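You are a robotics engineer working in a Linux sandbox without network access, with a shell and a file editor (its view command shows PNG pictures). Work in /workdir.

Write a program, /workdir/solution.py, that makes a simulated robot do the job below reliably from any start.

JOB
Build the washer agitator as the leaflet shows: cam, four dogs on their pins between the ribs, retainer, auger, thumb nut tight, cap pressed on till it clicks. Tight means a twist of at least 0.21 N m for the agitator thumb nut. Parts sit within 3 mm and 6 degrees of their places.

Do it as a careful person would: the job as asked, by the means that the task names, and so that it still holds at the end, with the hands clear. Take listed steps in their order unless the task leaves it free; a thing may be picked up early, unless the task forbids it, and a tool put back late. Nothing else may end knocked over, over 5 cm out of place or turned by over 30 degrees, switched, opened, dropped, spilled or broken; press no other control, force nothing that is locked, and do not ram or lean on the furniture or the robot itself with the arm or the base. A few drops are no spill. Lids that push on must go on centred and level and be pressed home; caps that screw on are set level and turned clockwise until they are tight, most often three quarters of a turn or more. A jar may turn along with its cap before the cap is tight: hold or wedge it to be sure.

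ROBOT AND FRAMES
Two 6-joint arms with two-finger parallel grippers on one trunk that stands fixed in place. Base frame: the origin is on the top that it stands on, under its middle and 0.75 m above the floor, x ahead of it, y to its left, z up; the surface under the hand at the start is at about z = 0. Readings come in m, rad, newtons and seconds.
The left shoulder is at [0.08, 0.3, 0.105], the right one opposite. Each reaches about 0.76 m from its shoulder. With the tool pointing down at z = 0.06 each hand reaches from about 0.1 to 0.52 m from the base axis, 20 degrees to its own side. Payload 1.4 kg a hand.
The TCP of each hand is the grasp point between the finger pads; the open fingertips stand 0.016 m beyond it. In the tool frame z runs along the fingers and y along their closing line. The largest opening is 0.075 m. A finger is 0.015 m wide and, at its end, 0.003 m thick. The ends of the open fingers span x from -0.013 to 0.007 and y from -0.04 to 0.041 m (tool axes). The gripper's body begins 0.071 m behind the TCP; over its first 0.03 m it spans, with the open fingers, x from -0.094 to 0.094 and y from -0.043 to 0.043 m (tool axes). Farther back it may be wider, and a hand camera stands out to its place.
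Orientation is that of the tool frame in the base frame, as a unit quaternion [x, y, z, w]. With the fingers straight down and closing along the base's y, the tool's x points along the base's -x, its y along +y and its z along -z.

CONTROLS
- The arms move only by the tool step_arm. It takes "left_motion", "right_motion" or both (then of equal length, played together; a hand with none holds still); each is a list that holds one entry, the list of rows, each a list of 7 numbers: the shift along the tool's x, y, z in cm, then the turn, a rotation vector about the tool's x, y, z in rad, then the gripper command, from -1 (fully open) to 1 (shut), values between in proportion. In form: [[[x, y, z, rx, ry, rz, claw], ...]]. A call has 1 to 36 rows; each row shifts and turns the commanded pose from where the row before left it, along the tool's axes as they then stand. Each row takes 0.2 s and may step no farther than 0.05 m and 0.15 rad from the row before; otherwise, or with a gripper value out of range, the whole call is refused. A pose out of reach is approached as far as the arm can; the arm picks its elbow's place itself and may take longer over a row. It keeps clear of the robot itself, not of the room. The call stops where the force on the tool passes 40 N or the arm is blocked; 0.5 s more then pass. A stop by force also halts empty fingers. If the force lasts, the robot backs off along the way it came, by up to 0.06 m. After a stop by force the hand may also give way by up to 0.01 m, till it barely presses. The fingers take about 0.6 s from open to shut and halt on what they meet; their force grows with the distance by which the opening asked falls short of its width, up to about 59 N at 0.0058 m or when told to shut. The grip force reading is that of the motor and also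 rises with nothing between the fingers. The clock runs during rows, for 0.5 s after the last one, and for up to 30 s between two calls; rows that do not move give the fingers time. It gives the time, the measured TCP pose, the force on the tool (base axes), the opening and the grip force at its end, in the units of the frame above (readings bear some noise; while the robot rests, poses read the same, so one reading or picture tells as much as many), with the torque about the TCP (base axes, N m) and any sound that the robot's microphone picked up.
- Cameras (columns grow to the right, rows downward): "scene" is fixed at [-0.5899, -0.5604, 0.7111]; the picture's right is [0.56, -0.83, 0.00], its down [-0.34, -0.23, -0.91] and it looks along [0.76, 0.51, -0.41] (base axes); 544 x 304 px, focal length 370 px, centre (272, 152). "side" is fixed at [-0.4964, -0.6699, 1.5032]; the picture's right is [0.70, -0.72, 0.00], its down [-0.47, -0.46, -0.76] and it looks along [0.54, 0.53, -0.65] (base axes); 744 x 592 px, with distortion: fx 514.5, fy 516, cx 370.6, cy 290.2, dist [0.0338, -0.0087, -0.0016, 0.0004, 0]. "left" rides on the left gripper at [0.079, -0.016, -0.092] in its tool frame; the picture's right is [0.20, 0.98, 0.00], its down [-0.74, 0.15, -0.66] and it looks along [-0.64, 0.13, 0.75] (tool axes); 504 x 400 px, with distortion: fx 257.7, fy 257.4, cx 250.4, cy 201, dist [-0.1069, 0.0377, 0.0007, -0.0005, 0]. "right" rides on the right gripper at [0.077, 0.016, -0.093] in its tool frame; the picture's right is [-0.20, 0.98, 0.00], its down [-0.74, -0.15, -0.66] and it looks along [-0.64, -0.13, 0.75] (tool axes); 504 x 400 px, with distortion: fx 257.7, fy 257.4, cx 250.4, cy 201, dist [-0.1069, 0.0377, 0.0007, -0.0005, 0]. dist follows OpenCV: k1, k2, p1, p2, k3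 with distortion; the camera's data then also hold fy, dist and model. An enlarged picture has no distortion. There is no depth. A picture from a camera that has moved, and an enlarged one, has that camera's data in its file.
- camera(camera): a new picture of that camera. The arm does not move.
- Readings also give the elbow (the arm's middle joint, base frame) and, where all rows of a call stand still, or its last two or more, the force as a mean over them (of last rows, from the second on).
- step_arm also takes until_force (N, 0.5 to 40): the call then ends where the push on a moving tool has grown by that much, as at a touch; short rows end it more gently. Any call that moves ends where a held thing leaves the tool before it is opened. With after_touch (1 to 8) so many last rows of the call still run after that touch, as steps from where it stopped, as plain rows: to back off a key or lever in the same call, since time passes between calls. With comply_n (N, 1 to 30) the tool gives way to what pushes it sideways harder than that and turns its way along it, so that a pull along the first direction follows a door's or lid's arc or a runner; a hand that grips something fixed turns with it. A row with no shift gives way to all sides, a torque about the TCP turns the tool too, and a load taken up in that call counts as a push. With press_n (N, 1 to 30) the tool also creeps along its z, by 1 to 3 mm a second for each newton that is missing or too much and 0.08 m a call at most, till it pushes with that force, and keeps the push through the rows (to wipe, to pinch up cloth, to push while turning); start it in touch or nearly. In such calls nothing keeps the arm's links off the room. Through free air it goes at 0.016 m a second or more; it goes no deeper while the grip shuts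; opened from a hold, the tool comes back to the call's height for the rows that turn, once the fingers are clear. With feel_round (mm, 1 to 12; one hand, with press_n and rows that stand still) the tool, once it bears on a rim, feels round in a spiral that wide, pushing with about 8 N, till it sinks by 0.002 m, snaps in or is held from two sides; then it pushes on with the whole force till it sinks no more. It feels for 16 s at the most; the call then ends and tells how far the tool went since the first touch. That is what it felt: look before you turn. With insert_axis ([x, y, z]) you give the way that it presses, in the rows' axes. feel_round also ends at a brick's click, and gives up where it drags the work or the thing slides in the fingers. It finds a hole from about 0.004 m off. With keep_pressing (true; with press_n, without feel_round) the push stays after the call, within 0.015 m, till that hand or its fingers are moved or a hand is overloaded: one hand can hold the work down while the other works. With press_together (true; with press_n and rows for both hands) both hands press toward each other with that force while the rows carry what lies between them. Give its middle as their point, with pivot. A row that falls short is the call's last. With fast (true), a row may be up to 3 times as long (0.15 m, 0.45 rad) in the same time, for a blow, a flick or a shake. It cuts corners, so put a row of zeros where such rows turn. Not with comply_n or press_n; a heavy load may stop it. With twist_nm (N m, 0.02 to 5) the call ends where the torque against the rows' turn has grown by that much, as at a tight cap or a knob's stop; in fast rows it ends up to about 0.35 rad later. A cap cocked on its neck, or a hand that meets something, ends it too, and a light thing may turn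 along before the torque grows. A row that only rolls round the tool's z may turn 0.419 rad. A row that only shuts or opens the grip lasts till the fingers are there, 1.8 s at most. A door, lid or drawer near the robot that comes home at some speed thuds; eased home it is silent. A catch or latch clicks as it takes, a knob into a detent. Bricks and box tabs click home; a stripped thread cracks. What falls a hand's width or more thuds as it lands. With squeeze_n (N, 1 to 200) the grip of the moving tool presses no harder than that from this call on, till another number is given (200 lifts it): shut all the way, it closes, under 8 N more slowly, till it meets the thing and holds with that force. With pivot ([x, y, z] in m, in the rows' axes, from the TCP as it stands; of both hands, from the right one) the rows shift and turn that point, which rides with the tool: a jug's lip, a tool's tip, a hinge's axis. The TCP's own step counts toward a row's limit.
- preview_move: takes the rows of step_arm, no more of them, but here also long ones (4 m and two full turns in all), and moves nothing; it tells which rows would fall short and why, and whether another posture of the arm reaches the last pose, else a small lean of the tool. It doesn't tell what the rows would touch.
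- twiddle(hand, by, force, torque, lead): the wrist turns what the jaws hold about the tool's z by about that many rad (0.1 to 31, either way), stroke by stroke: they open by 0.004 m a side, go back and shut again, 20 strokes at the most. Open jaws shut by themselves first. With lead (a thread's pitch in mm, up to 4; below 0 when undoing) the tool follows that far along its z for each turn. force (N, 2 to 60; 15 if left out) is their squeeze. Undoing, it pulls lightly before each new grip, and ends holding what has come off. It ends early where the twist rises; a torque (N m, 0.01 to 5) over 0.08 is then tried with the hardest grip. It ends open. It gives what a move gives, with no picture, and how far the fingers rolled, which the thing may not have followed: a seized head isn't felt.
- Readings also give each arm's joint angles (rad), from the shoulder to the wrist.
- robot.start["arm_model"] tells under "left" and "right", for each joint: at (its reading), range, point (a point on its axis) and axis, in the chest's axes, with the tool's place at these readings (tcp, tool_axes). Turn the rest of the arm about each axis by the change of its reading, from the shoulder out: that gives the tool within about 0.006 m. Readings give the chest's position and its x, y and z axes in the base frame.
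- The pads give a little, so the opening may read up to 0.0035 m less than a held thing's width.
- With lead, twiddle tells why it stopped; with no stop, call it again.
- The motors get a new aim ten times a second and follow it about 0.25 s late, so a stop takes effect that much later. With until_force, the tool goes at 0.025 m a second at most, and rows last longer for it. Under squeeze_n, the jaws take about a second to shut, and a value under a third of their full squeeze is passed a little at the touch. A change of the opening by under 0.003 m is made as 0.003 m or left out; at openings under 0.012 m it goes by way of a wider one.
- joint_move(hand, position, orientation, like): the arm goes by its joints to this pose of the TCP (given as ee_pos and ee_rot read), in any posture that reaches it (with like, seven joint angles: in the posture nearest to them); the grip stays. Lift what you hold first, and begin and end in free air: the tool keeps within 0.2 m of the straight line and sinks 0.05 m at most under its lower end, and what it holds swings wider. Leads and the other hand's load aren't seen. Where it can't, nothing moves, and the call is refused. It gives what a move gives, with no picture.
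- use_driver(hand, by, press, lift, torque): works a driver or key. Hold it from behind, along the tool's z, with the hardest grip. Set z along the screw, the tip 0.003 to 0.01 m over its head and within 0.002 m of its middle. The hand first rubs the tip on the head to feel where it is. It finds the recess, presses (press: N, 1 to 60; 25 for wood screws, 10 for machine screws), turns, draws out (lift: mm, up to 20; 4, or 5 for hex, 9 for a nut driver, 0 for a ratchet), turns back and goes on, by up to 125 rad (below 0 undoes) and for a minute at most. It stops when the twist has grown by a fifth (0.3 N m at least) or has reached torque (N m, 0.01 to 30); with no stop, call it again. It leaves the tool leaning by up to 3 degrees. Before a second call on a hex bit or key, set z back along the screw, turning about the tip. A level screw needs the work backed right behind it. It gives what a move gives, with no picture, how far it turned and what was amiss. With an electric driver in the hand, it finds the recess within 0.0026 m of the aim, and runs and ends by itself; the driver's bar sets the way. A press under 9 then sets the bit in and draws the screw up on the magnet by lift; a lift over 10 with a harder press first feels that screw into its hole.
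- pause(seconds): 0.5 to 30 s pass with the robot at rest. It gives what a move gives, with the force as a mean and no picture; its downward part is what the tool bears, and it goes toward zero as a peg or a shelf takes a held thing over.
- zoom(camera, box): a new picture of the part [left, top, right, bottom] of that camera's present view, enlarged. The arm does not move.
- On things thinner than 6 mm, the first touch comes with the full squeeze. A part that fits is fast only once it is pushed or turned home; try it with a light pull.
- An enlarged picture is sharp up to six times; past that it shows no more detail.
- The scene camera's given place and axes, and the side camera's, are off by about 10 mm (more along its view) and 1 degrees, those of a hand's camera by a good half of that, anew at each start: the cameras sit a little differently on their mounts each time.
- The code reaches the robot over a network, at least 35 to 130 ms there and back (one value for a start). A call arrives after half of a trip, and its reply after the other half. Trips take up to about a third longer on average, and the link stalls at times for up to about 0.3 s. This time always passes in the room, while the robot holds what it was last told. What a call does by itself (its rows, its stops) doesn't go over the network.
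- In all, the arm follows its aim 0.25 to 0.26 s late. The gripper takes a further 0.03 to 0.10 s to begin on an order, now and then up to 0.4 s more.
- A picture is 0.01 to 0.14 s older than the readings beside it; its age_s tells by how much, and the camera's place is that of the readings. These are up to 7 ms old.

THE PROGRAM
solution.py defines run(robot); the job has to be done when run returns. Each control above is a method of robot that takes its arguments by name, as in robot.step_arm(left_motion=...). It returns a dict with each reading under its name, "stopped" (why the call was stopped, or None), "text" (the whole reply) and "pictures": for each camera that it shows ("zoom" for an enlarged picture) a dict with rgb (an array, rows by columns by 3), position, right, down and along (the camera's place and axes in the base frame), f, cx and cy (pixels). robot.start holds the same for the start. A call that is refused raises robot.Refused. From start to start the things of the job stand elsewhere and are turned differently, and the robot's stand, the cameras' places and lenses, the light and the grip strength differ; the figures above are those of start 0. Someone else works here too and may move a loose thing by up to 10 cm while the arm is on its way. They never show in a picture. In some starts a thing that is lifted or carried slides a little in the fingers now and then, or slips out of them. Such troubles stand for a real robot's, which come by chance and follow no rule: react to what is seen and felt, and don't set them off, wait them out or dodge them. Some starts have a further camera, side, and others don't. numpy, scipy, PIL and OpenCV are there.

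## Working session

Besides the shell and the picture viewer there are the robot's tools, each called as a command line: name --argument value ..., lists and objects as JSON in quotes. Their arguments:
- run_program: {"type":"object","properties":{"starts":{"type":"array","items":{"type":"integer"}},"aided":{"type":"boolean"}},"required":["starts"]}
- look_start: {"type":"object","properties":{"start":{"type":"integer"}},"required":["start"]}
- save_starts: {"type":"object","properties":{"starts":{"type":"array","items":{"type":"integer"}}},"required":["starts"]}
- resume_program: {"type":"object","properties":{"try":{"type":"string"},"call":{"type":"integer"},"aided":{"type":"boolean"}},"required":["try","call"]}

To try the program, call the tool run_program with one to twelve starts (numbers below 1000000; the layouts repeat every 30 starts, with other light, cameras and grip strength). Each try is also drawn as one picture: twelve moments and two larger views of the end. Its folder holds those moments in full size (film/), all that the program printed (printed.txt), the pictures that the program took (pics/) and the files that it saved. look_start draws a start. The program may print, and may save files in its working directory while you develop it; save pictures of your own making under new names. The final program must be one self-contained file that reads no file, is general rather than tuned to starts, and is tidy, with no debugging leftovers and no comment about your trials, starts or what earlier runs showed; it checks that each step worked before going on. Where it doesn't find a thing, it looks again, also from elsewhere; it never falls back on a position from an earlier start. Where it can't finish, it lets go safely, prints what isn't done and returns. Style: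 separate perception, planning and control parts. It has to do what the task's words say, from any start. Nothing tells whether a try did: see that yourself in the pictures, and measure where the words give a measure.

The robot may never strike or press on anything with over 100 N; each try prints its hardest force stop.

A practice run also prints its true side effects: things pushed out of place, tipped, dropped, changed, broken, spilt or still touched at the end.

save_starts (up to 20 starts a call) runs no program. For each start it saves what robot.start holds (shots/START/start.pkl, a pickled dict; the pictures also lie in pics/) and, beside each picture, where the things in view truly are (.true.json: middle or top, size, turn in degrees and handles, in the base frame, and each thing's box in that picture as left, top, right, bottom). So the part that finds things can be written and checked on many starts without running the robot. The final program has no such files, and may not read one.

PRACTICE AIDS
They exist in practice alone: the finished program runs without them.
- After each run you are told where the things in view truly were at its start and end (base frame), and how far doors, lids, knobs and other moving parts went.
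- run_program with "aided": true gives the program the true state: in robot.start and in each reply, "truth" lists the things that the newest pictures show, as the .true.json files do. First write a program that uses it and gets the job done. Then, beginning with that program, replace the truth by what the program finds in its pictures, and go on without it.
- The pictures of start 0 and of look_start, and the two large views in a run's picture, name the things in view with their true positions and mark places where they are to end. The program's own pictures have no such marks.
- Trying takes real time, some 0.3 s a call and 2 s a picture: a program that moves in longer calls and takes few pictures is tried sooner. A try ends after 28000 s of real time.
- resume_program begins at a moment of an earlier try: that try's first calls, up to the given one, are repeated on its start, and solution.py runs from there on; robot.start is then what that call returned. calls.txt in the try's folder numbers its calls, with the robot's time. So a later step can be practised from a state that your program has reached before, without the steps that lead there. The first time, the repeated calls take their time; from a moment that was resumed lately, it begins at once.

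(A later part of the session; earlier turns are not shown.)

```bash
cd /workdir; cut -c1-200 runs/024_start0/log.txt | sed -n 216,400p | grep -v settle; grep -o "^c[0-9]* \|dog \[26[^;]*" runs/024_start0/truth.txt | paste -s | sed 's/\tc/\nc/g' | grep dog | sed -n '1,400p' | awk '{k=$0; sub(/^c[0-9]* /,"",k); if(k!=p)print; p=k}' | tail -20
```

```text
  #133 c585 sight_load thumb nut 0.85 (1.7 -0.3 21.3 y179.1 t168.6) d [-0.1 -0.2 -0.2] [ 0.4 -4.8 -0.6] 0.6s
   c587-594 lower [-0.1  0.   0.7 -1.4  8.3 -0.9] lag [ 1.5  0.8 11.3] F [ 0.9 -0.4  8.8]
  #134 c598 sight thumb nut 0.75 (292.6 -451.6 6.8 y74.4 t0.6) d [-1.1 -0.4  0.6] [-0.4  0.3 -0.5] 0.4s
  #135 c600 sight base 0.64 (233.1 -98.4 0.7 y13.3 t0.2) d [-1.4 -1.3  0.7] [0.2 0.2 0. ] 0.3s
  #136 c604 sight thumb nut 0.68 (291.5 -452.6 7.2 y-135.6 t0.6) d [-1.2 -1.   0.3] [-0.2  0.6  0. ] 1.2s
   c609-609 shut 27.2 mm 21 N
  #137 c611 sight_load thumb nut 0.81 (1.3 -0.1 21.0 y179.8 t163.7) d [ 0.8 -0.1  0.4] [ 0.2 -0.2 -0.4] 0.5s
  #138 c614 sight_load thumb nut 0.80 (1.3 -0.1 21.0 y179.8 t163.8) d [-0.  0. -0.] [-0.  -0.   0.1] 0.5s
  #139 c616 sight auger 0.72 (234.7 -96.2 57.6 y41.0 t0.4) d [ 1.7  1.1 -0.9] [0.3 0.2 0.2] 0.3s
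  #140 c619 sight_load thumb nut 0.84 (1.3 -0.1 21.0 y179.8 t163.7) d [ 0. -0. -0.] [ 0.  0. -0.] 0.5s
  #141 c620 sight auger 0.73 (235.0 -96.9 57.7 y41.2 t0.4) d [ 0.2 -0.7  0.1] [0.3 0.2 0.2] 0.3s
   c623-626 lower [ 0.4  0.8 -2.1  1.6  2.4  0.6] lag [-1.4 -1.3  8.1] F [0.5 0.  6.9]
   c627-627 swing -110 False (230.8 -98.8 168.7 y175.2 t163.6) F [-1.6 -3.8  3.1] T [12. -8.  8.] op 26.9
   c627-629 start_thread (230.8 -98.9 169.3 y175.4 t163.9) [-1.1 -2.8 -8.2]
== c632 tighten the thumb nut t=866 cpu=158
  #142 c635 sight thumb nut 0.73 (235.3 -98.0 148.7 y105.2 t0.4) d [ 0.7 -0.2 -1.2] [0.4 0.1 0.3] 0.4s
   c639-639 shut 26.9 mm 41 N
   c640-640 swing -110 False (228.6 -98.2 169.1 y174.7 t162.8) F [-0.5 -1.7 -0.2] T [-18.   9.   7.] op 26.9
  #143 c644 sight thumb nut 0.79 (234.9 -98.3 148.5 y104.9 t0.5) d [-0.4 -0.4 -0.2] [ 0.4  0.1 -0.3] 0.4s
   c647-647 shut 26.7 mm 40 N
   c648-648 swing -110 False (228.9 -98.5 169.6 y174.2 t163.5) F [ 0.  -1.9 -0.5] T [ 4. -1.  8.] op 26.6
  #144 c652 sight thumb nut 0.83 (234.4 -98.0 147.9 y105.2 t0.4) d [-0.5  0.3 -0.6] [0.4 0.2 0.3] 0.4s
   c654-654 shut 27.0 mm 40 N
   c655-655 swing -110 False (229.3 -98.6 168.9 y174.4 t163.0) F [-1.2 -3.1 -0.6] T [-13.  -1.   5.] op 27.0
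  #145 c659 sight thumb nut 0.82 (234.2 -98.1 147.5 y105.2 t0.4) d [-0.3 -0.1 -0.4] [0.4 0.  0. ] 0.5s
   c661-661 shut 26.6 mm 41 N
   c662-662 swing -110 False (229.6 -98.4 167.8 y174.4 t162.9) F [ 0.4 -3.4  0.4] T [5. 5. 3.] op 26.6
  #146 c666 sight thumb nut 0.76 (235.1 -98.3 147.1 y105.2 t0.4) d [ 1.  -0.2 -0.4] [0.4 0.1 0. ] 0.4s
   c669-669 shut 26.9 mm 41 N
   c670-670 swing -110 False (228.8 -98.6 168.2 y174.2 t163.5) F [-1.3 -3.7 -0.4] T [ 5. -2.  7.] op 26.9
  #147 c674 sight thumb nut 0.81 (234.8 -98.2 146.9 y105.0 t0.5) d [-0.3  0.1 -0.2] [ 0.5  0.1 -0.1] 0.5s
   c677-677 shut 26.6 mm 41 N
   c678-678 swing -110 False (228.6 -98.6 167.9 y174.4 t163.5) F [-1.  -1.1  0.6] T [ 6. -2.  6.] op 26.6
  #148 c682 sight thumb nut 0.80 (234.6 -98.0 146.5 y105.0 t0.4) d [-0.2  0.2 -0.4] [ 0.4  0.2 -0. ] 0.5s
   c687-687 shut 26.6 mm 41 N
   c688-688 swing -110 False (229.1 -98.8 167.4 y174.9 t162.7) F [-1.  -0.4 -0.5] T [-21.   6.   8.] op 26.6
  #149 c692 sight thumb nut 0.82 (234.8 -98.0 146.0 y105.0 t0.5) d [ 0.2 -0.  -0.4] [0.4 0.2 0. ] 0.4s
   c694-694 shut 26.9 mm 41 N
   c695-695 swing -110 False (229.4 -98.1 166.2 y174.5 t162.7) F [-0.9 -4.8  0.1] T [15. -8.  4.] op 26.7
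  #150 c699 sight thumb nut 0.72 (234.7 -98.1 145.8 y105.0 t0.5) d [-0.1 -0.  -0.2] [0.5 0.2 0. ] 0.4s
   c702-702 shut 26.7 mm 41 N
   c703-703 swing -110 False (229.4 -98.5 167.5 y174.5 t163.4) F [-1.9 -3.1 -0.6] T [ 8. -4.  3.] op 26.5
  #151 c707 sight thumb nut 0.84 (235.0 -98.3 145.5 y105.0 t0.3) d [ 0.3 -0.3 -0.3] [ 0.3  0.  -0. ] 0.4s
   c709-709 shut 27.0 mm 41 N
   c710-710 swing -110 False (229.8 -98.5 165.9 y174.7 t163.0) F [-0.8 -1.5  0.5] T [-10.   7.   8.] op 27.0
  #152 c714 sight thumb nut 0.76 (234.7 -98.1 145.1 y105.2 t0.4) d [-0.3  0.2 -0.4] [0.4 0.2 0.2] 0.4s
   c716-716 shut 26.6 mm 40 N
   c717-717 swing -110 False (229.4 -98.5 166.3 y174.8 t163.4) F [-0.7 -2.6 -0.7] T [23. -3.  8.] op 26.6
  #153 c721 sight thumb nut 0.82 (234.5 -97.9 144.5 y106.0 t0.5) d [-0.2  0.3 -0.6] [0.4 0.2 0.8] 0.4s
   c723-723 shut 27.0 mm 40 N
   c724-724 swing -110 False (228.7 -98.4 165.4 y174.7 t163.5) F [-1.1 -3.   0.1] T [-1. 10.  2.] op 26.9
  #154 c728 sight thumb nut 0.71 (234.9 -98.5 144.2 y106.0 t0.4) d [ 0.4 -0.6 -0.4] [0.4 0.1 0. ] 0.4s
   c730-730 shut 26.7 mm 40 N
   c731-731 swing -110 False (228.7 -98.5 164.7 y174.4 t163.7) F [ 0.2 -0.9  0.5] T [10.  8.  6.] op 26.7
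  #155 c735 sight thumb nut 0.80 (234.7 -98.1 144.0 y106.0 t0.4) d [-0.3  0.4 -0.1] [ 0.4  0.1 -0. ] 0.5s
   c737-737 shut 26.7 mm 40 N
   c738-738 swing -110 False (228.0 -98.3 164.6 y174.6 t163.7) F [-1.1 -4.7 -1. ] T [11.  9.  7.] op 26.7
  #156 c742 sight thumb nut 0.77 (234.7 -98.3 143.6 y104.7 t0.4) d [ 0.  -0.2 -0.4] [ 0.3  0.3 -1.3] 0.4s
   c745-745 shut 26.7 mm 41 N
   c746-746 swing -110 False (229.2 -98.9 163.6 y174.5 t162.9) F [-0.2 -1.4 -0.2] T [-37.  11.   8.] op 26.7
  #157 c750 sight thumb nut 0.80 (234.6 -98.1 143.2 y106.3 t0.4) d [-0.   0.2 -0.4] [0.3 0.2 1.5] 0.4s
   c757-757 shut 26.5 mm 40 N
   c758-758 swing -110 False (229.2 -98.7 164.3 y174.9 t162.2) F [ 0.3 -0.2  0.1] T [-13.   7.   9.] op 26.5
  #158 c762 sight thumb nut 0.71 (235.0 -98.0 142.6 y106.3 t0.4) d [ 0.4  0.1 -0.7] [0.4 0.2 0. ] 0.4s
   c764-764 shut 27.0 mm 41 N
   c765-765 swing -110 False (229.0 -98.7 162.3 y174.7 t162.2) F [-1.  -1.6 -0.4] T [-27.   8.   3.] op 27.0
  #159 c769 sight thumb nut 0.80 (234.5 -97.9 142.7 y106.3 t0.5) d [-0.6  0.1  0.1] [0.4 0.1 0. ] 0.4s
   c771-771 shut 26.6 mm 41 N
   c772-772 swing -110 False (229.0 -98.5 163.7 y174.6 t162.1) F [-0.8 -2.5 -0.1] T [-14.   3.   8.] op 26.6
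  #160 c776 sight thumb nut 0.74 (234.9 -98.2 142.1 y106.3 t0.4) d [ 0.4 -0.3 -0.6] [0.3 0.2 0.1] 0.4s
   c779-779 shut 26.9 mm 41 N
  c780 STOP stopped in row 13 (right hand): the torque grew by the amount asked; the commanded pose is now the measured one
   c780-780 swing -110 True (230.3 -100.2 164.6 y-159.8 t162.7) F [1.3 2.  2.3] T [ 12.  12. -11.] op 26.7
   c781-781 swing -2 False (230.4 -100.3 164.6 y-160.5 t162.7) F [ 0.6 -1.2  0.6] T [15. -1. 11.] op 26.7
   c782-782 swing -2 False (230.7 -100.6 164.5 y-162.2 t162.6) F [0.6 0.5 1.7] T [13.  0. 20.] op 26.7
   c783-783 swing -2 False (229.9 -99.8 164.5 y-163.9 t162.5) F [ 0.9 -1.5  0.1] T [15.  8. 24.] op 26.7
   c784-784 swing -2 False (229.9 -99.7 164.5 y-165.8 t162.4) F [ 0.  -1.8  0.2] T [ 2. -5. 18.] op 26.5
   c785-785 swing -2 False (229.7 -99.9 164.3 y-167.8 t162.2) F [ 0.6 -3.2 -0.4] T [11.  3. 26.] op 26.5
   c786-786 swing -2 False (229.7 -99.8 164.3 y-169.8 t162.2) F [-0.4 -3.4 -0.6] T [ 7. -1. 28.] op 26.5
   c787-787 swing -2 False (229.8 -99.7 164.3 y-171.6 t162.3) F [ 0.4 -1.  -0.7] T [11.  0. 32.] op 26.5
   c788-788 swing -2 False (229.5 -99.4 164.3 y-173.3 t162.1) F [ 0.1 -3.8  2. ] T [11.  2. 39.] op 26.5
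  #161 c792 sight thumb nut 0.69 (234.6 -97.8 141.8 y106.3 t0.5) d [-0.3  0.3 -0.3] [ 0.5  0.2 -0.1] 0.4s
   c794-794 shut 26.7 mm 40 N
  c795 STOP stopped in row 2 (right hand): the torque grew by the amount asked; the commanded pose is now the measured one
   c795-795 swing -110 True (235.6 -103.1 163.3 y-78.1 t162.6) F [-0.5  0.   0.7] T [ -7.  25. -11.] op 26.7
   c796-796 swing -2 False (235.3 -103.0 163.3 y-78.5 t162.7) F [3.4 0.1 1.9] T [-5. 10. 17.] op 26.7
   c797-797 swing -2 False (235.2 -103.0 163.3 y-79.9 t162.8) F [2.6 0.5 1.6] T [ 4. 14. 32.] op 26.6
   c798-798 swing -2 False (234.9 -102.8 163.3 y-81.9 t162.8) F [2.5 0.8 1.3] T [ 3. -1. 33.] op 26.6
   c799-799 swing -2 False (234.9 -102.7 163.4 y-83.7 t162.8) F [4.1 2.2 4.5] T [ 1. 15. 31.] op 26.6
   c800-800 swing -2 False (234.7 -102.6 163.3 y-85.3 t162.6) F [ 1.9 -2.1  0.9] T [ 1. 17. 37.] op 26.6
   c801-801 swing -2 False (234.9 -102.8 163.4 y-87.3 t162.6) F [2.6 1.5 2.7] T [ 7. 16. 36.] op 26.5
   c802-802 swing -2 False (234.5 -102.7 163.2 y-89.2 t162.7) F [2.5 0.2 1.6] T [ 3.  9. 39.] op 26.5
   c803-803 swing -2 False (234.4 -102.5 163.2 y-91.0 t162.8) F [3.7 0.  2. ] T [ 2. 18. 35.] op 26.5
  #162 c807 sight thumb nut 0.71 (234.9 -98.1 141.8 y106.3 t0.4) d [ 0.3 -0.3  0.1] [0.4 0.1 0. ] 0.5s
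   c809-809 shut 26.9 mm 42 N
  c810 STOP stopped in row 2 (right hand): the torque grew by the amount asked; the commanded pose is now the measured one
   c810-810 swing -110 True (235.4 -101.3 163.7 y-78.3 t162.8) F [-0.4 -1.   0.6] T [  6. -11. -17.] op 26.7
   c811-811 swing -2 False (235.2 -101.2 163.7 y-78.4 t162.9) F [ 2.2  0.5 -0.4] T [-6. 15.  7.] op 26.7
   c812-812 swing -2 False (235.2 -101.2 163.8 y-79.7 t163.2) F [2.  0.  0.2] T [ 1.  9. 25.] op 26.7
   c813-813 swing -2 False (235.4 -101.1 163.8 y-81.4 t163.0) F [1.8 0.9 0.8] T [-2. 17. 21.] op 26.6
   c814-814 swing -2 False (235.3 -101.0 163.8 y-83.4 t163.0) F [2.5 1.2 2.8] T [-6. 14. 27.] op 26.5
   c815-815 swing -2 False (235.3 -100.6 163.6 y-85.2 t163.0) F [1.8 0.7 1. ] T [ 7. -8. 32.] op 26.5
   c816-816 swing -2 False (235.3 -100.8 163.6 y-86.8 t162.8) F [2.4 1.9 2.6] T [-4. 29. 24.] op 26.5
   c817-817 swing -2 False (235.4 -100.9 163.5 y-88.4 t162.9) F [3.  2.  3.1] T [ 1. -1. 42.] op 26.5
   c818-818 swing -2 False (235.5 -100.9 163.5 y-90.0 t162.8) F [3.  0.5 2. ] T [-4.  4. 42.] op 26.5
  #163 c822 sight thumb nut 0.72 (234.7 -98.4 141.8 y106.3 t0.4) d [-0.1 -0.3 -0. ] [ 0.3  0.2 -0. ] 0.5s
   c825-825 shut 27.0 mm 40 N
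  c826 STOP stopped in row 2 (right hand): the torque grew by the amount asked; the commanded pose is now the measured one
   c826-826 swing -110 True (235.4 -101.3 162.6 y-77.8 t163.0) F [-1.6 -1.8 -0.8] T [  0.  -1. -19.] op 26.7
   c827-827 swing -2 False (235.5 -101.5 162.6 y-78.1 t162.9) F [1.8 0.2 0.5] T [-3. 15. 13.] op 26.7
   c828-828 swing -2 False (235.3 -101.3 162.6 y-79.1 t163.1) F [-0.2 -0.3  0.5] T [ 3.  2. 21.] op 26.7
   c829-829 swing -2 False (235.3 -100.9 162.7 y-81.4 t163.1) F [2.1 0.  0.4] T [ 3.  9. 27.] op 26.6
   c830-830 swing -2 False (235.6 -101.0 162.7 y-82.8 t163.1) F [1.4 1.4 1.8] T [-3.  6. 29.] op 26.5
   c831-831 swing -2 False (235.5 -101.4 162.8 y-84.5 t163.0) F [1.8 0.  2.3] T [-2. 19. 30.] op 26.6
   c832-832 swing -2 False (235.4 -101.5 162.8 y-86.3 t163.1) F [1.1 0.6 1.3] T [ -4. -10.  33.] op 26.6
   c833-833 swing -2 False (235.6 -101.6 162.8 y-88.3 t163.1) F [2.2 1.9 1.8] T [-2. -1. 36.] op 26.6
   c834-834 swing -2 False (235.4 -101.8 162.8 y-90.1 t163.0) F [2.1 1.  2.7] T [-2. -2. 39.] op 26.6
  #164 c838 sight thumb nut 0.72 (234.8 -97.9 141.9 y106.3 t0.4) d [0.  0.5 0.1] [0.3 0.2 0. ] 0.4s
   c840-840 shut 26.9 mm 41 N
  c841 STOP stopped in row 2 (right hand): the torque grew by the amount asked; the commanded pose is now the measured one
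   c841-841 swing -110 True (235.2 -101.6 163.4 y-77.5 t163.1) F [-0.9 -0.6 -0.8] T [  2.  14. -14.] op 26.7
   c842-842 swing -2 False (235.0 -101.5 163.4 y-77.7 t163.2) F [ 1.9 -0.1  0. ] T [-3. 20.  7.] op 26.7
   c843-843 swing -2 False (235.2 -101.6 163.4 y-79.3 t163.1) F [2.  0.4 1.7] T [-1.  1. 20.] op 26.6
   c844-844 swing -2 False (235.4 -101.5 163.4 y-80.8 t163.0) F [2.2 1.6 2. ] T [-5. 10. 18.] op 26.6
   c845-845 swing -2 False (235.0 -101.1 163.4 y-82.7 t162.8) F [1.9 0.9 2.2] T [-1. 16. 24.] op 26.5
   c846-846 swing -2 False (234.9 -101.2 163.4 y-84.4 t163.1) F [2.2 0.6 2.4] T [ 1. 17. 31.] op 26.5
   c847-847 swing -2 False (235.3 -101.5 163.4 y-86.1 t163.0) F [3.3 1.5 1.8] T [-1. 15. 36.] op 26.5
   c848-848 swing -2 False (235.3 -101.6 163.4 y-88.0 t163.1) F [3.  1.3 2.2] T [-2.  6. 35.] op 26.5
   c849-849 swing -2 False (235.2 -101.4 163.3 y-89.7 t162.9) F [2.2 1.  2.4] T [ 2. 13. 40.] op 26.5
  #165 c853 sight thumb nut 0.70 (234.8 -98.4 141.9 y106.3 t0.4) d [ 0.1 -0.5  0. ] [0.4 0.2 0. ] 0.4s
   c854-854 shut 27.0 mm 40 N
  c855 STOP stopped in row 2 (right hand): the torque grew by the amount asked; the commanded pose is now the measured one
   c855-855 swing -110 True (235.5 -101.6 162.7 y-77.8 t163.3) F [-0.3  0.1 -0.7] T [ -3.  -2. -14.] op 26.7
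   c856-856 swing -2 False (235.3 -101.6 162.8 y-78.1 t163.4) F [0.6 0.4 0.8] T [-7. 27. 10.] op 26.7
   c857-857 swing -2 False (235.6 -101.7 162.8 y-79.2 t163.4) F [1.1 0.5 2.7] T [-4. 10. 21.] op 26.7
   c858-858 swing -2 False (235.6 -101.4 162.8 y-81.2 t163.4) F [1.8 0.9 2. ] T [  4. -10.  19.] op 26.6
   c859-859 swing -2 False (235.5 -101.1 162.8 y-83.0 t163.3) F [1.9 0.9 1.8] T [-4. 16. 24.] op 26.5
   c860-860 swing -2 False (235.4 -101.2 162.8 y-84.7 t163.4) F [2.4 2.3 2.4] T [-5.  5. 32.] op 26.6
   c861-861 swing -2 False (235.5 -101.6 162.8 y-86.4 t163.3) F [ 1.4 -0.3  1.1] T [ 2. 17. 40.] op 26.5
   c862-862 swing -2 False (235.2 -101.6 162.9 y-88.2 t163.4) F [2.  0.7 1.9] T [ 6.  0. 41.] op 26.6
   c863-863 swing -2 False (235.3 -101.8 162.9 y-90.3 t163.5) F [2.7 1.8 2.7] T [-1. 11. 40.] op 26.6
  #166 c867 sight thumb nut 0.71 (234.5 -98.0 141.6 y106.3 t0.3) d [-0.3  0.4 -0.3] [0.3 0.2 0. ] 0.5s
   c870-870 shut 27.0 mm 41 N
  c871 STOP stopped in row 2 (right hand): the torque grew by the amount asked; the commanded pose is now the measured one
   c871-871 swing -110 True (235.8 -101.9 162.6 y-77.3 t163.3) F [-0.5 -1.3  0.1] T [  4.   9. -14.] op 26.7
   c872-872 swing -2 False (236.0 -102.1 162.6 y-77.9 t163.3) F [1.8 1.4 2.3] T [0. 0. 7.] op 26.7
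   c873-873 swing -2 False (235.7 -102.0 162.6 y-79.2 t163.4) F [2.1 0.9 1.7] T [-3. 12. 22.] op 26.7
   c874-874 swing -2 False (235.7 -101.9 162.7 y-81.1 t163.4) F [2.1 0.9 1.4] T [ 6.  6. 27.] op 26.7
   c875-875 swing -2 False (235.6 -102.0 162.6 y-82.6 t163.2) F [1.4 1.9 1. ] T [ -2. -13.  23.] op 26.7
   c876-876 swing -2 False (235.4 -102.0 162.6 y-84.4 t163.3) F [2.  1.8 2.6] T [ 6.  0. 34.] op 26.7
   c877-877 swing -2 False (235.7 -102.4 162.5 y-85.9 t163.5) F [0.9 0.7 1.9] T [-5. -5. 34.] op 26.7
   c878-878 swing -2 False (235.4 -102.4 162.5 y-88.2 t163.7) F [1.1 1.5 2.1] T [  1. -11.  42.] op 26.7
   c879-879 swing -2 False (235.1 -102.2 162.5 y-89.8 t163.6) F [2.7 1.8 3.1] T [ 9.  8. 46.] op 26.7
  #167 c883 sight thumb nut 0.73 (234.7 -97.4 141.8 y106.1 t0.3) d [0.1 0.6 0.2] [ 0.2  0.1 -0.2] 0.4s
  #168 c884 sight auger 0.74 (235.0 -96.2 57.7 y40.6 t0.3) d [ 0.1  0.8 -0. ] [ 0.3  0.2 -0.6] 0.3s
   c883-884 check_seat [-0.3 -0.4  0.1  0.3 -0.  64.9] base [ 231 -101   76] y102.0 t0; cam [ 231 -101   90] y88.0 t0; dog [ 201 -105   85] y-106.0 t0; dog [226 -69  85] y163.0 t0; dog [ 237 -131   85
== c884 set the cap on t=1209 cpu=175
  #169 c887 sight cap 0.80 (366.1 -472.9 7.1 y8.9 t0.5) d [ 1.3 -1.3  0.9] [-0.5  0.2  4.8] 0.6s
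c261 	dog [264 -93 114] y73.0 t1
c262 	dog [263 -93 114] y73.0 t1
c263 	dog [263 -93 115] y73.0 t1
c265 	dog [261 -96 104] y73.0 t1
c266 	dog [262 -97 104] y73.0 t1
c267 	dog [262 -96 105] y73.0 t1
c271 	dog [263 -96 103] y73.0 t1
c272 	dog [263 -96 102] y73.0 t1
c273 	dog [262 -97  99] y73.0 t1
c274 	dog [263 -96  96] y73.0 t1
c275 	dog [263 -96  94] y73.0 t1
c276 	dog [262 -97  91] y73.0 t1
c277 	dog [263 -96  89] y73.0 t1
c278 	dog [262 -96  87] y73.0 t1
c279 	dog [263 -96  85] y73.0 t1
c283 	dog [263 -96  85] y73.0 t0
c295 	dog [262 -95  85] y74.0 t0
c430 	dog [262 -95  85] y73.0 t0
c529 	dog [261 -96  85] y80.0 t0
```

```bash
cd /workdir; cut -c1-200 runs/024_start0/log.txt | sed -n 401,440p; f=runs/024_start0/truth.txt; for c in $(seq 574 582) $(seq 622 629); do grep "^c$c " $f | grep -o "^c[0-9]* \|thumb nut[^;]*\|auger[^;]*" | paste -s; done; for c in $(seq 778 884); do grep "^c$c " $f | grep -o "^c[0-9]* \|thumb nut[^;]*" | sed 's/thumb nut.* y//; s/ t.*//' | paste -s -d' '; done | paste -s -d','; for c in $(seq 524 536); do grep "^c$c " $f | grep -o "^c[0-9]* \|auger[^;]*" | paste -s; done
```

```text
   c891-891 settle [-0.6  0.6 -0.8  7.8  0.1  1.8] lag [ 1.3 -1.9  4.5]
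   c892-892 shut 51.8 mm 21 N
  #170 c894 sight_load cap 0.87 (4.2 -0.1 30.9 y179.9 t162.4) d [-0.1 -0.1  0.6] [ 0.1  0.1 -0.2] 0.2s
  #171 c896 sight_load cap 0.83 (4.1 -0.1 31.0 y179.9 t162.6) d [-0.2 -0.   0.1] [-0.  -0.1  0.1] 0.3s
  #172 c897 sight auger 0.79 (235.6 -97.0 57.8 y39.8 t0.3) d [ 0.6 -0.8  0.1] [ 0.1  0.3 -0.7] 0.3s
  #173 c899 sight_load cap 0.84 (4.1 -0.1 31.1 y180.0 t162.6) d [-0.  -0.   0.1] [-0.  0.  0.] 0.3s
  #174 c900 sight auger 0.82 (235.9 -98.1 58.0 y40.3 t0.3) d [ 0.3 -1.1  0.2] [0.1 0.3 0.5] 0.3s
   c902-909 settle [-0.1  0.5  0.4 -1.2 -0.  -0.4] lag [-1.2 -0.5 -1.2]
   c910-917 lower [ -0.2  -0.3   0.1 -11.3  10.5  -1. ] lag [-0.1  0.3  8.9] F [0.2 1.5 7. ]
  #175 c921 sight cap 0.77 (236.1 -98.0 135.2 y55.8 t0.2) d [ 0.1 -0.2  0.3] [0.2 0.1 0.5] 0.2s
  #176 c922 sight auger 0.83 (235.8 -97.7 57.6 y40.0 t0.3) d [-0.   0.4 -0.4] [ 0.1  0.3 -0.3] 0.2s
   c921-922 check_seat [ 0.3 -0.3  0.6  0.2  0.1  0.9] base [ 231 -101   76] y102.0 t0; cam [ 231 -101   90] y88.0 t0; dog [ 201 -105   85] y-106.0 t0; dog [226 -69  85] y163.0 t0; dog [ 237 -131   85
== c922 press the cap home t=1250 cpu=179
   c923-923 shut 0.0 mm 0 N
  #177 c925 sight cap 0.75 (235.7 -97.7 135.3 y56.5 t0.2) d [-0.2  0.1  0.6] [0.1 0.1 0.7] 0.2s
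   c926-927 settle [-0.4  0.5 -0.3  3.2  4.1 -2.3] lag [-0.4 -0.9  2.1]
   c928-931 lower [-0.2 -0.9 -1.5 -4.8  7.1 -3.5] lag [-0.1  0.6  7.3] F [2.2 0.8 6.4]
   c932-932 push_down 10 (233.2 -99.8 182.9 y-130.7 t166.0) F [ 0.5  0.9 11.5]
   c933-933 push_down 14 (232.8 -99.9 182.5 y-130.8 t164.5) F [-1.  -1.2 15.9]
  c934 HEARD snap
   c934-934 push_down 18 (232.6 -100.4 181.2 y-130.8 t163.6) F [-1.5 -1.8 19.4]
  #178 c937 sight cap 0.82 (235.5 -97.8 134.1 y57.6 t0.3) d [-0.2 -0.2 -1.2] [0.2 0.2 1.1] 0.2s
  #179 c938 sight auger 0.80 (235.2 -97.5 57.8 y41.1 t0.4) d [-0.7  0.2  0.1] [0.1 0.4 1.1] 0.2s
   c937-938 check_seat [-0.4 -0.1 -0.5  0.3  0.2 17.7] base [ 231 -101   76] y102.0 t0; cam [ 231 -101   90] y88.0 t0; dog [ 201 -105   85] y-106.0 t0; dog [226 -69  85] y163.0 t0; dog [ 237 -131   85
== c938 take the hands away t=1273 cpu=181
!! c939 The agitator is built.
c574 	auger [ 232 -100  100] y41.0 t0	thumb nut [231 -99 162] y57.0 t1
c575 	auger [ 232 -100  100] y41.0 t0	thumb nut [ 230 -100  160] y57.0 t1
c576 	auger [ 232 -101  100] y41.0 t0	thumb nut [ 231 -102  158] y72.0 t6
c577 	auger [ 232 -101  100] y41.0 t0	thumb nut [ 231 -102  158] y72.0 t6
c578 	auger [ 232 -101  100] y41.0 t0	thumb nut [ 231 -102  158] y72.0 t6
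c579 	auger [ 232 -101  100] y41.0 t0	thumb nut [ 231 -101  158] y-37.0 t6
c580 	auger [ 232 -101  100] y41.0 t0	thumb nut [ 231 -101  158] y-37.0 t6
c581 	auger [ 232 -101  100] y41.0 t0	thumb nut [ 231 -101  165] y-37.0 t6
c582 	auger [ 232 -101  100] y41.0 t0	thumb nut [ 231 -101  165] y-37.0 t6
c622 	auger [ 232 -101  100] y41.0 t0	thumb nut [231 -99 162] y-74.0 t0
c623 	auger [ 232 -101  100] y41.0 t0	thumb nut [ 231 -101  158] y-65.0 t6
c624 	auger [ 232 -101  100] y41.0 t0	thumb nut [ 231 -101  158] y-65.0 t5
c625 	auger [ 232 -101  100] y41.0 t0	thumb nut [ 231 -101  158] y-65.0 t5
c626 	auger [ 232 -101  100] y41.0 t0	thumb nut [ 231 -101  158] y-65.0 t6
c627 	auger [ 232 -101  100] y41.0 t0	thumb nut [ 231 -101  157] y-173.0 t0
c628 	auger [ 232 -101  100] y41.0 t0	thumb nut [ 231 -101  157] y-173.0 t0
c629 	auger [ 232 -101  100] y41.0 t0	thumb nut [ 231 -101  157] y-173.0 t0
c778  17.0,c779  17.0,c780  -64.0,c781  -64.0,c782  -66.0,c783  -66.0,c784  -67.0,c785  -67.0,c786  -69.0,c787  -70.0,c788  -71.0,c789  -71.0,c790  -71.0,c791  -71.0,c792  -71.0,c793  -71.0,c794  -71.0,c795  -68.0,c796  -68.0,c797  -69.0,c798  -70.0,c799  -71.0,c800  -71.0,c801  -73.0,c802  -74.0,c803  -75.0,c804  -75.0,c805  -75.0,c806  -75.0,c807  -75.0,c808  -75.0,c809  -75.0,c810  -72.0,c811  -72.0,c812  -72.0,c813  -72.0,c814  -72.0,c815  -72.0,c816  -73.0,c817  -74.0,c818  -75.0,c819  -75.0,c820  -75.0,c821  -75.0,c822  -75.0,c823  -75.0,c824  -75.0,c825  -75.0,c826  -71.0,c827  -71.0,c828  -71.0,c829  -71.0,c830  -71.0,c831  -71.0,c832  -72.0,c833  -74.0,c834  -75.0,c835  -75.0,c836  -75.0,c837  -75.0,c838  -75.0,c839  -75.0,c840  -75.0,c841  -71.0,c842  -71.0,c843  -71.0,c844  -71.0,c845  -71.0,c846  -71.0,c847  -72.0,c848  -74.0,c849  -75.0,c850  -75.0,c851  -75.0,c852  -75.0,c853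  -75.0,c854  -75.0,c855  -72.0,c856  -72.0,c857  -72.0,c858  -72.0,c859  -72.0,c860  -72.0,c861  -72.0,c862  -74.0,c863  -75.0,c864  -75.0,c865  -75.0,c866  -75.0,c867  -75.0,c868  -75.0,c869  -75.0,c870  -75.0,c871  -71.0,c872  -71.0,c873  -71.0,c874  -71.0,c875  -71.0,c876  -72.0,c877  -73.0,c878  -74.0,c879  -75.0,c880  -75.0,c881  -75.0,c882  -75.0,c883  -75.0,c884  -75.0
c524 	auger [ 228 -103  143] y41.0 t1
c525 	auger [ 228 -103  143] y41.0 t1
c526 	auger [ 230 -101  144] y41.0 t0
c527 	auger [ 230 -101  144] y41.0 t0
c528 	auger [ 230 -101  144] y41.0 t0
c529 	auger [ 230 -103  122] y41.0 t0
c530 	auger [ 230 -102  121] y41.0 t0
c531 	auger [ 230 -101  122] y41.0 t0
c532 	auger [ 230 -101  121] y41.0 t0
c533 	auger [ 231 -101  121] y41.0 t0
c534 	auger [ 232 -100  123] y41.0 t0
c535 	auger [ 232 -100  123] y41.0 t0
c536 	auger [233 -99 122] y41.0 t0
```

View /workdir/runs/024_start0/film.png

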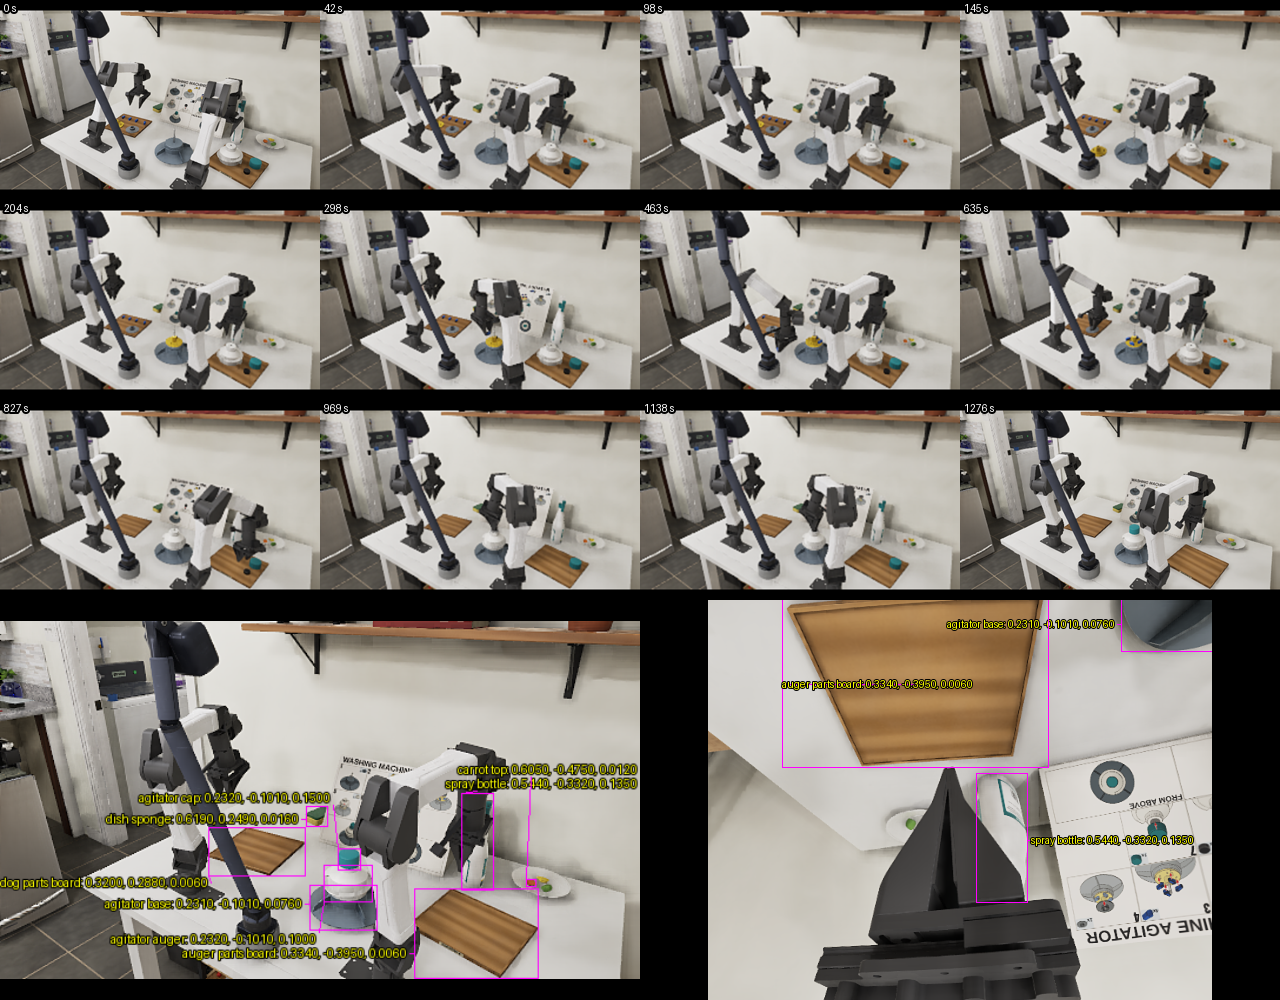

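```bash
cd /workdir && wc -l src/*.py dev/*.py && cat dev/build.sh && cat src/60_control.py
```

```text
   108 src/10_geometry.py
   165 src/20_shapes.py
   123 src/25_kinds.py
   209 src/30_vision.py
    89 src/40_model.py
   172 src/50_planning.py
   183 src/60_control.py
   360 src/70_skills.py
   184 src/80_job.py
    17 dev/collect.py
    72 dev/dims.py
    42 dev/errfit.py
    63 dev/fingerfit.py
   142 dev/fit.py
   119 dev/hooks.py
    40 dev/kin.py
    18 dev/layouts.py
    74 dev/lib.py
  1593 dev/main.py
    44 dev/models.py
    13 dev/mont.py
    19 dev/rect.py
    33 dev/refit.py
     2 dev/sol_full.py
     3 dev/sub.py
  3887 total
cat /workdir/src/*.py > /workdir/dev/main.py
# ======================================================================================
# Control
# ======================================================================================

STRIDE = 2.5 * MM  # of a step toward a touch
SEATED = 2.5 * MM  # a part that comes to rest lower than this over its seat is in


class Link:
    """The robot, its latest readings and what it has heard."""

    def __init__(self, robot):
        self.robot, self.readings = robot, robot.start
        self.sounds = ""

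    def call(self, control, **arguments):
        try:
            reply = getattr(self.robot, control)(**arguments)
        except self.robot.Refused as refusal:
            raise Setback(f"{control} was refused: {refusal}") from refusal
        if "left_ee_pos" in reply:
            self.readings = reply
        self.sounds += f" {reply.get('heard') or ''}".rstrip()
        return reply


class Arm:
    """One arm with its hand and camera. Poses given to it and by it are true ones, not readings."""

    def __init__(self, link, hand):
        self.link, self.hand = link, hand
        self.model = ArmModel(link.robot.start, hand)
        self.aim = self.read_pose
        self.claw = -1.0
        self.load = None  # the Thing in the fingers, posed in the tool's frame
        self.lens = self.link.call("camera", camera=hand)["pictures"][hand]
        axes = Rotation.from_matrix(np.transpose([self.lens[axis] for axis in ("right", "down", "along")]))
        self.given_mount = inverse(self.read_pose) @ frame(self.lens["position"], axes.as_rotvec())
        self.mount = camera_mount([self.lens], self.given_mount)

    def reading(self, name):
        return np.array(self.link.readings[f"{self.hand}_{name}"], float)

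    @property
    def read_pose(self):
        return frame(self.reading("ee_pos"), Rotation.from_quat(self.reading("ee_rot")).as_rotvec())

    @property
    def joints(self):
        return self.reading("joint angles")[JOINTS]

    @property
    def opening(self):
        return float(self.reading("opening"))

    @property
    def tool(self):
        return self.model.corrected(self.joints[None], self.read_pose)[0]

    def look(self, point=None, radius=None):
        """A view from the hand's camera: all of it, or enlarged round a point."""
        camera, covers = self.tool @ self.mount, [(hand_cover(self.opening), self.tool)]
        if point is None:
            return View(self.link.call("camera", camera=self.hand)["pictures"][self.hand], camera, covers)
        whole = View(self.lens, camera)
        half = whole.size / 2 * np.clip(radius / whole.pixel_size(point) / (whole.size[1] / 2), 1 / 5, 1)
        middle = np.clip(whole.pixels(point), half, whole.size - half)
        reply = self.link.call("zoom", camera=self.hand, box=np.r_[middle - half, middle + half].tolist())
        return View(reply["pictures"]["zoom"], camera, covers)

    def follow(self, aims, **options):
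        """Leads the commanded pose through these readings, one row each; tells whether twist_nm stopped it."""
        stops = [self.aim]
        for aim in aims:
            start, step = stops[-1], offset(aim, stops[-1])
            count = 1 + int(max(norm(step[:3]) / 0.048, norm(step[3:]) / 0.145))
            stops += [nudge(start, step * (i + 1) / count) for i in range(count)]
        stops = np.array(stops)
        steps = offset(inverse(stops[:-1]) @ stops[1:], np.eye(4)) * (100, 100, 100, 1, 1, 1)
        rows = np.c_[steps, np.full(len(steps), self.claw)].tolist()
        for first in range(0, len(rows), 36):
            reply = self.link.call("step_arm", **{f"{self.hand}_motion": [rows[first:first + 36]]}, **options)
            self.aim = self.read_pose if reply["stopped"] else stops[min(first + 36, len(rows))]
            if reply["stopped"] and "twist_nm" in options and "torque" in reply["stopped"]:
                return True
            if reply["stopped"]:
                raise Setback(f"the {self.hand} arm was stopped: {reply['stopped']}")
            lag = offset(self.aim, self.read_pose)
            if not options and (norm(lag[:3]) > 25 * MM or norm(lag[3:]) > 10 * DEG):
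                raise Setback(f"the {self.hand} arm fell short of its aim")
        return False

    def relax(self):
        """Sets the commanded pose to the present one."""
        self.aim = self.read_pose
        self.link.call("joint_move", hand=self.hand, position=self.aim[:3, 3].tolist(),
                       orientation=Rotation.from_matrix(self.aim[:3, :3]).as_quat().tolist(),
                       like=self.reading("joint angles").tolist())

    def drive(self, path, speed):
        """Moves along rows of joint angles, easing in and out."""
        poses = self.model.read_poses(path)
        steps = offset(poses[1:], poses[:-1])
        rows = np.r_[0, np.cumsum(np.maximum(norm(steps[:, :3]) / (0.2 * speed), norm(steps[:, 3:]) / 0.11) + 1e-9)]
        ticks = np.linspace(0, 1, 2 + int(1.3 * rows[-1]))[1:]
        at = rows[-1] * (ticks - 0.25 * np.sin(2 * np.pi * ticks) / (2 * np.pi))
        self.follow(self.model.read_poses(np.transpose([np.interp(at, rows, joint) for joint in path.T])))

    def glide(self, goal, speed=0.06):
        """Moves the tool in a straight line."""
        start = self.tool
        joints, room = self.model.solve(np.array([nudge(start, share * offset(goal, start))
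                                                  for share in np.linspace(0, 1, 8)]))
        if room[1:].min() < -0.02:
            raise Setback("a pose is out of reach")
        self.drive(joints, speed)

    def swing(self, centre, angle, sink=0.0, **options):
        """Turns the hand about the vertical through a point while it sinks, keeping up any push."""
        poses = [frame(centre - share * sink * UP, share * angle * UP) @ frame(-centre) @ self.tool
                 for share in np.linspace(0, 1, 2 + int(abs(angle) / (7.5 * DEG)))]
        aims = self.model.read_poses(self.model.solve(np.array(poses))[0])
        return self.follow([nudge(aim, offset(self.aim, aims[0])) for aim in aims[1:]], **options)

    def miss(self, goal, point):
        """The step from the tool's pose to the goal, the shift being that of a point in the tool's frame."""
        return offset(goal @ frame(point), self.tool @ frame(point))

    def shift_aim(self, step, point=np.zeros(3)):
        self.follow([nudge(self.aim @ frame(point), step) @ frame(-point)])

    def settle(self, goal, point=np.zeros(3), within=0.7 * MM):
        """Works off what the soft joints leave of the way to a goal."""
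        for _ in range(10):
            miss = self.miss(goal, point)
            if norm(miss[:3] * (1, 1, 0.6)) < within and norm(miss[3:]) < 1 * DEG:
                return
            miss[:3] *= min(1, 5 * MM / norm(miss[:3]))
            self.shift_aim(miss * (0.8, 0.8, 0.8, 0.5, 0.5, 0.5), point)

    def lower(self, goal, point, leeway=2 * MM):
        """Steps down toward a goal, steering by leeway at most, till the hand is held up; gives its height."""
        high, low = self.model.read_poses(self.model.solve(np.array([self.tool, raised(self.tool, -0.02)]))[0])
        stride = offset(low @ frame(point), high @ frame(point)) * STRIDE / 0.02
        heights, steered = [], np.zeros(6)
        while True:
            miss = self.miss(goal, point)
            heights.append(-miss[2])
            if heights[-1] < -6 * MM or len(heights) > 3 and heights[-4] - heights[-1] < STRIDE:
                return heights[-1]
            steer = steered + miss * (0.5, 0.5, 0, 0, 0, 0)
            steer *= min(1, leeway / (norm(steer) + 1e-9))
            self.shift_aim(stride + steer - steered, point)
            steered = steer

    def wiggle(self, radius):
        """Circles round the commanded place, so that a part on the edge of its hole slides in."""
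        self.follow([frame(shift) @ self.aim for shift in ring(radius, 0, 10)] * 2 + [self.aim])

    def insert(self, goal, point):
        """Lowers a part into a close fit, wiggling where it catches; gives its height over the goal."""
        height = self.lower(goal, point)
        for radius in (2.5 * MM, 4 * MM, 5.5 * MM):
            if height < SEATED:
                break
            self.wiggle(radius)
            if -self.miss(goal, point)[2] < height - 1.5 * MM:
                height = self.lower(goal, point, leeway=0)
        return height

    def push_down(self, force):
        down = self.read_pose[:3, :3].T @ -UP
        self.follow([self.aim] * 15, press_n=force, insert_axis=down.tolist(), keep_pressing=True)

    def open(self, opening):
        self.claw = float(np.clip(1 - 2 * opening / FULL_OPENING, -1, 1))
        self.follow([self.aim] * 2)

    def shut(self, squeeze):
        self.claw = 1.0
        self.follow([self.aim] * 3, squeeze_n=squeeze)
```

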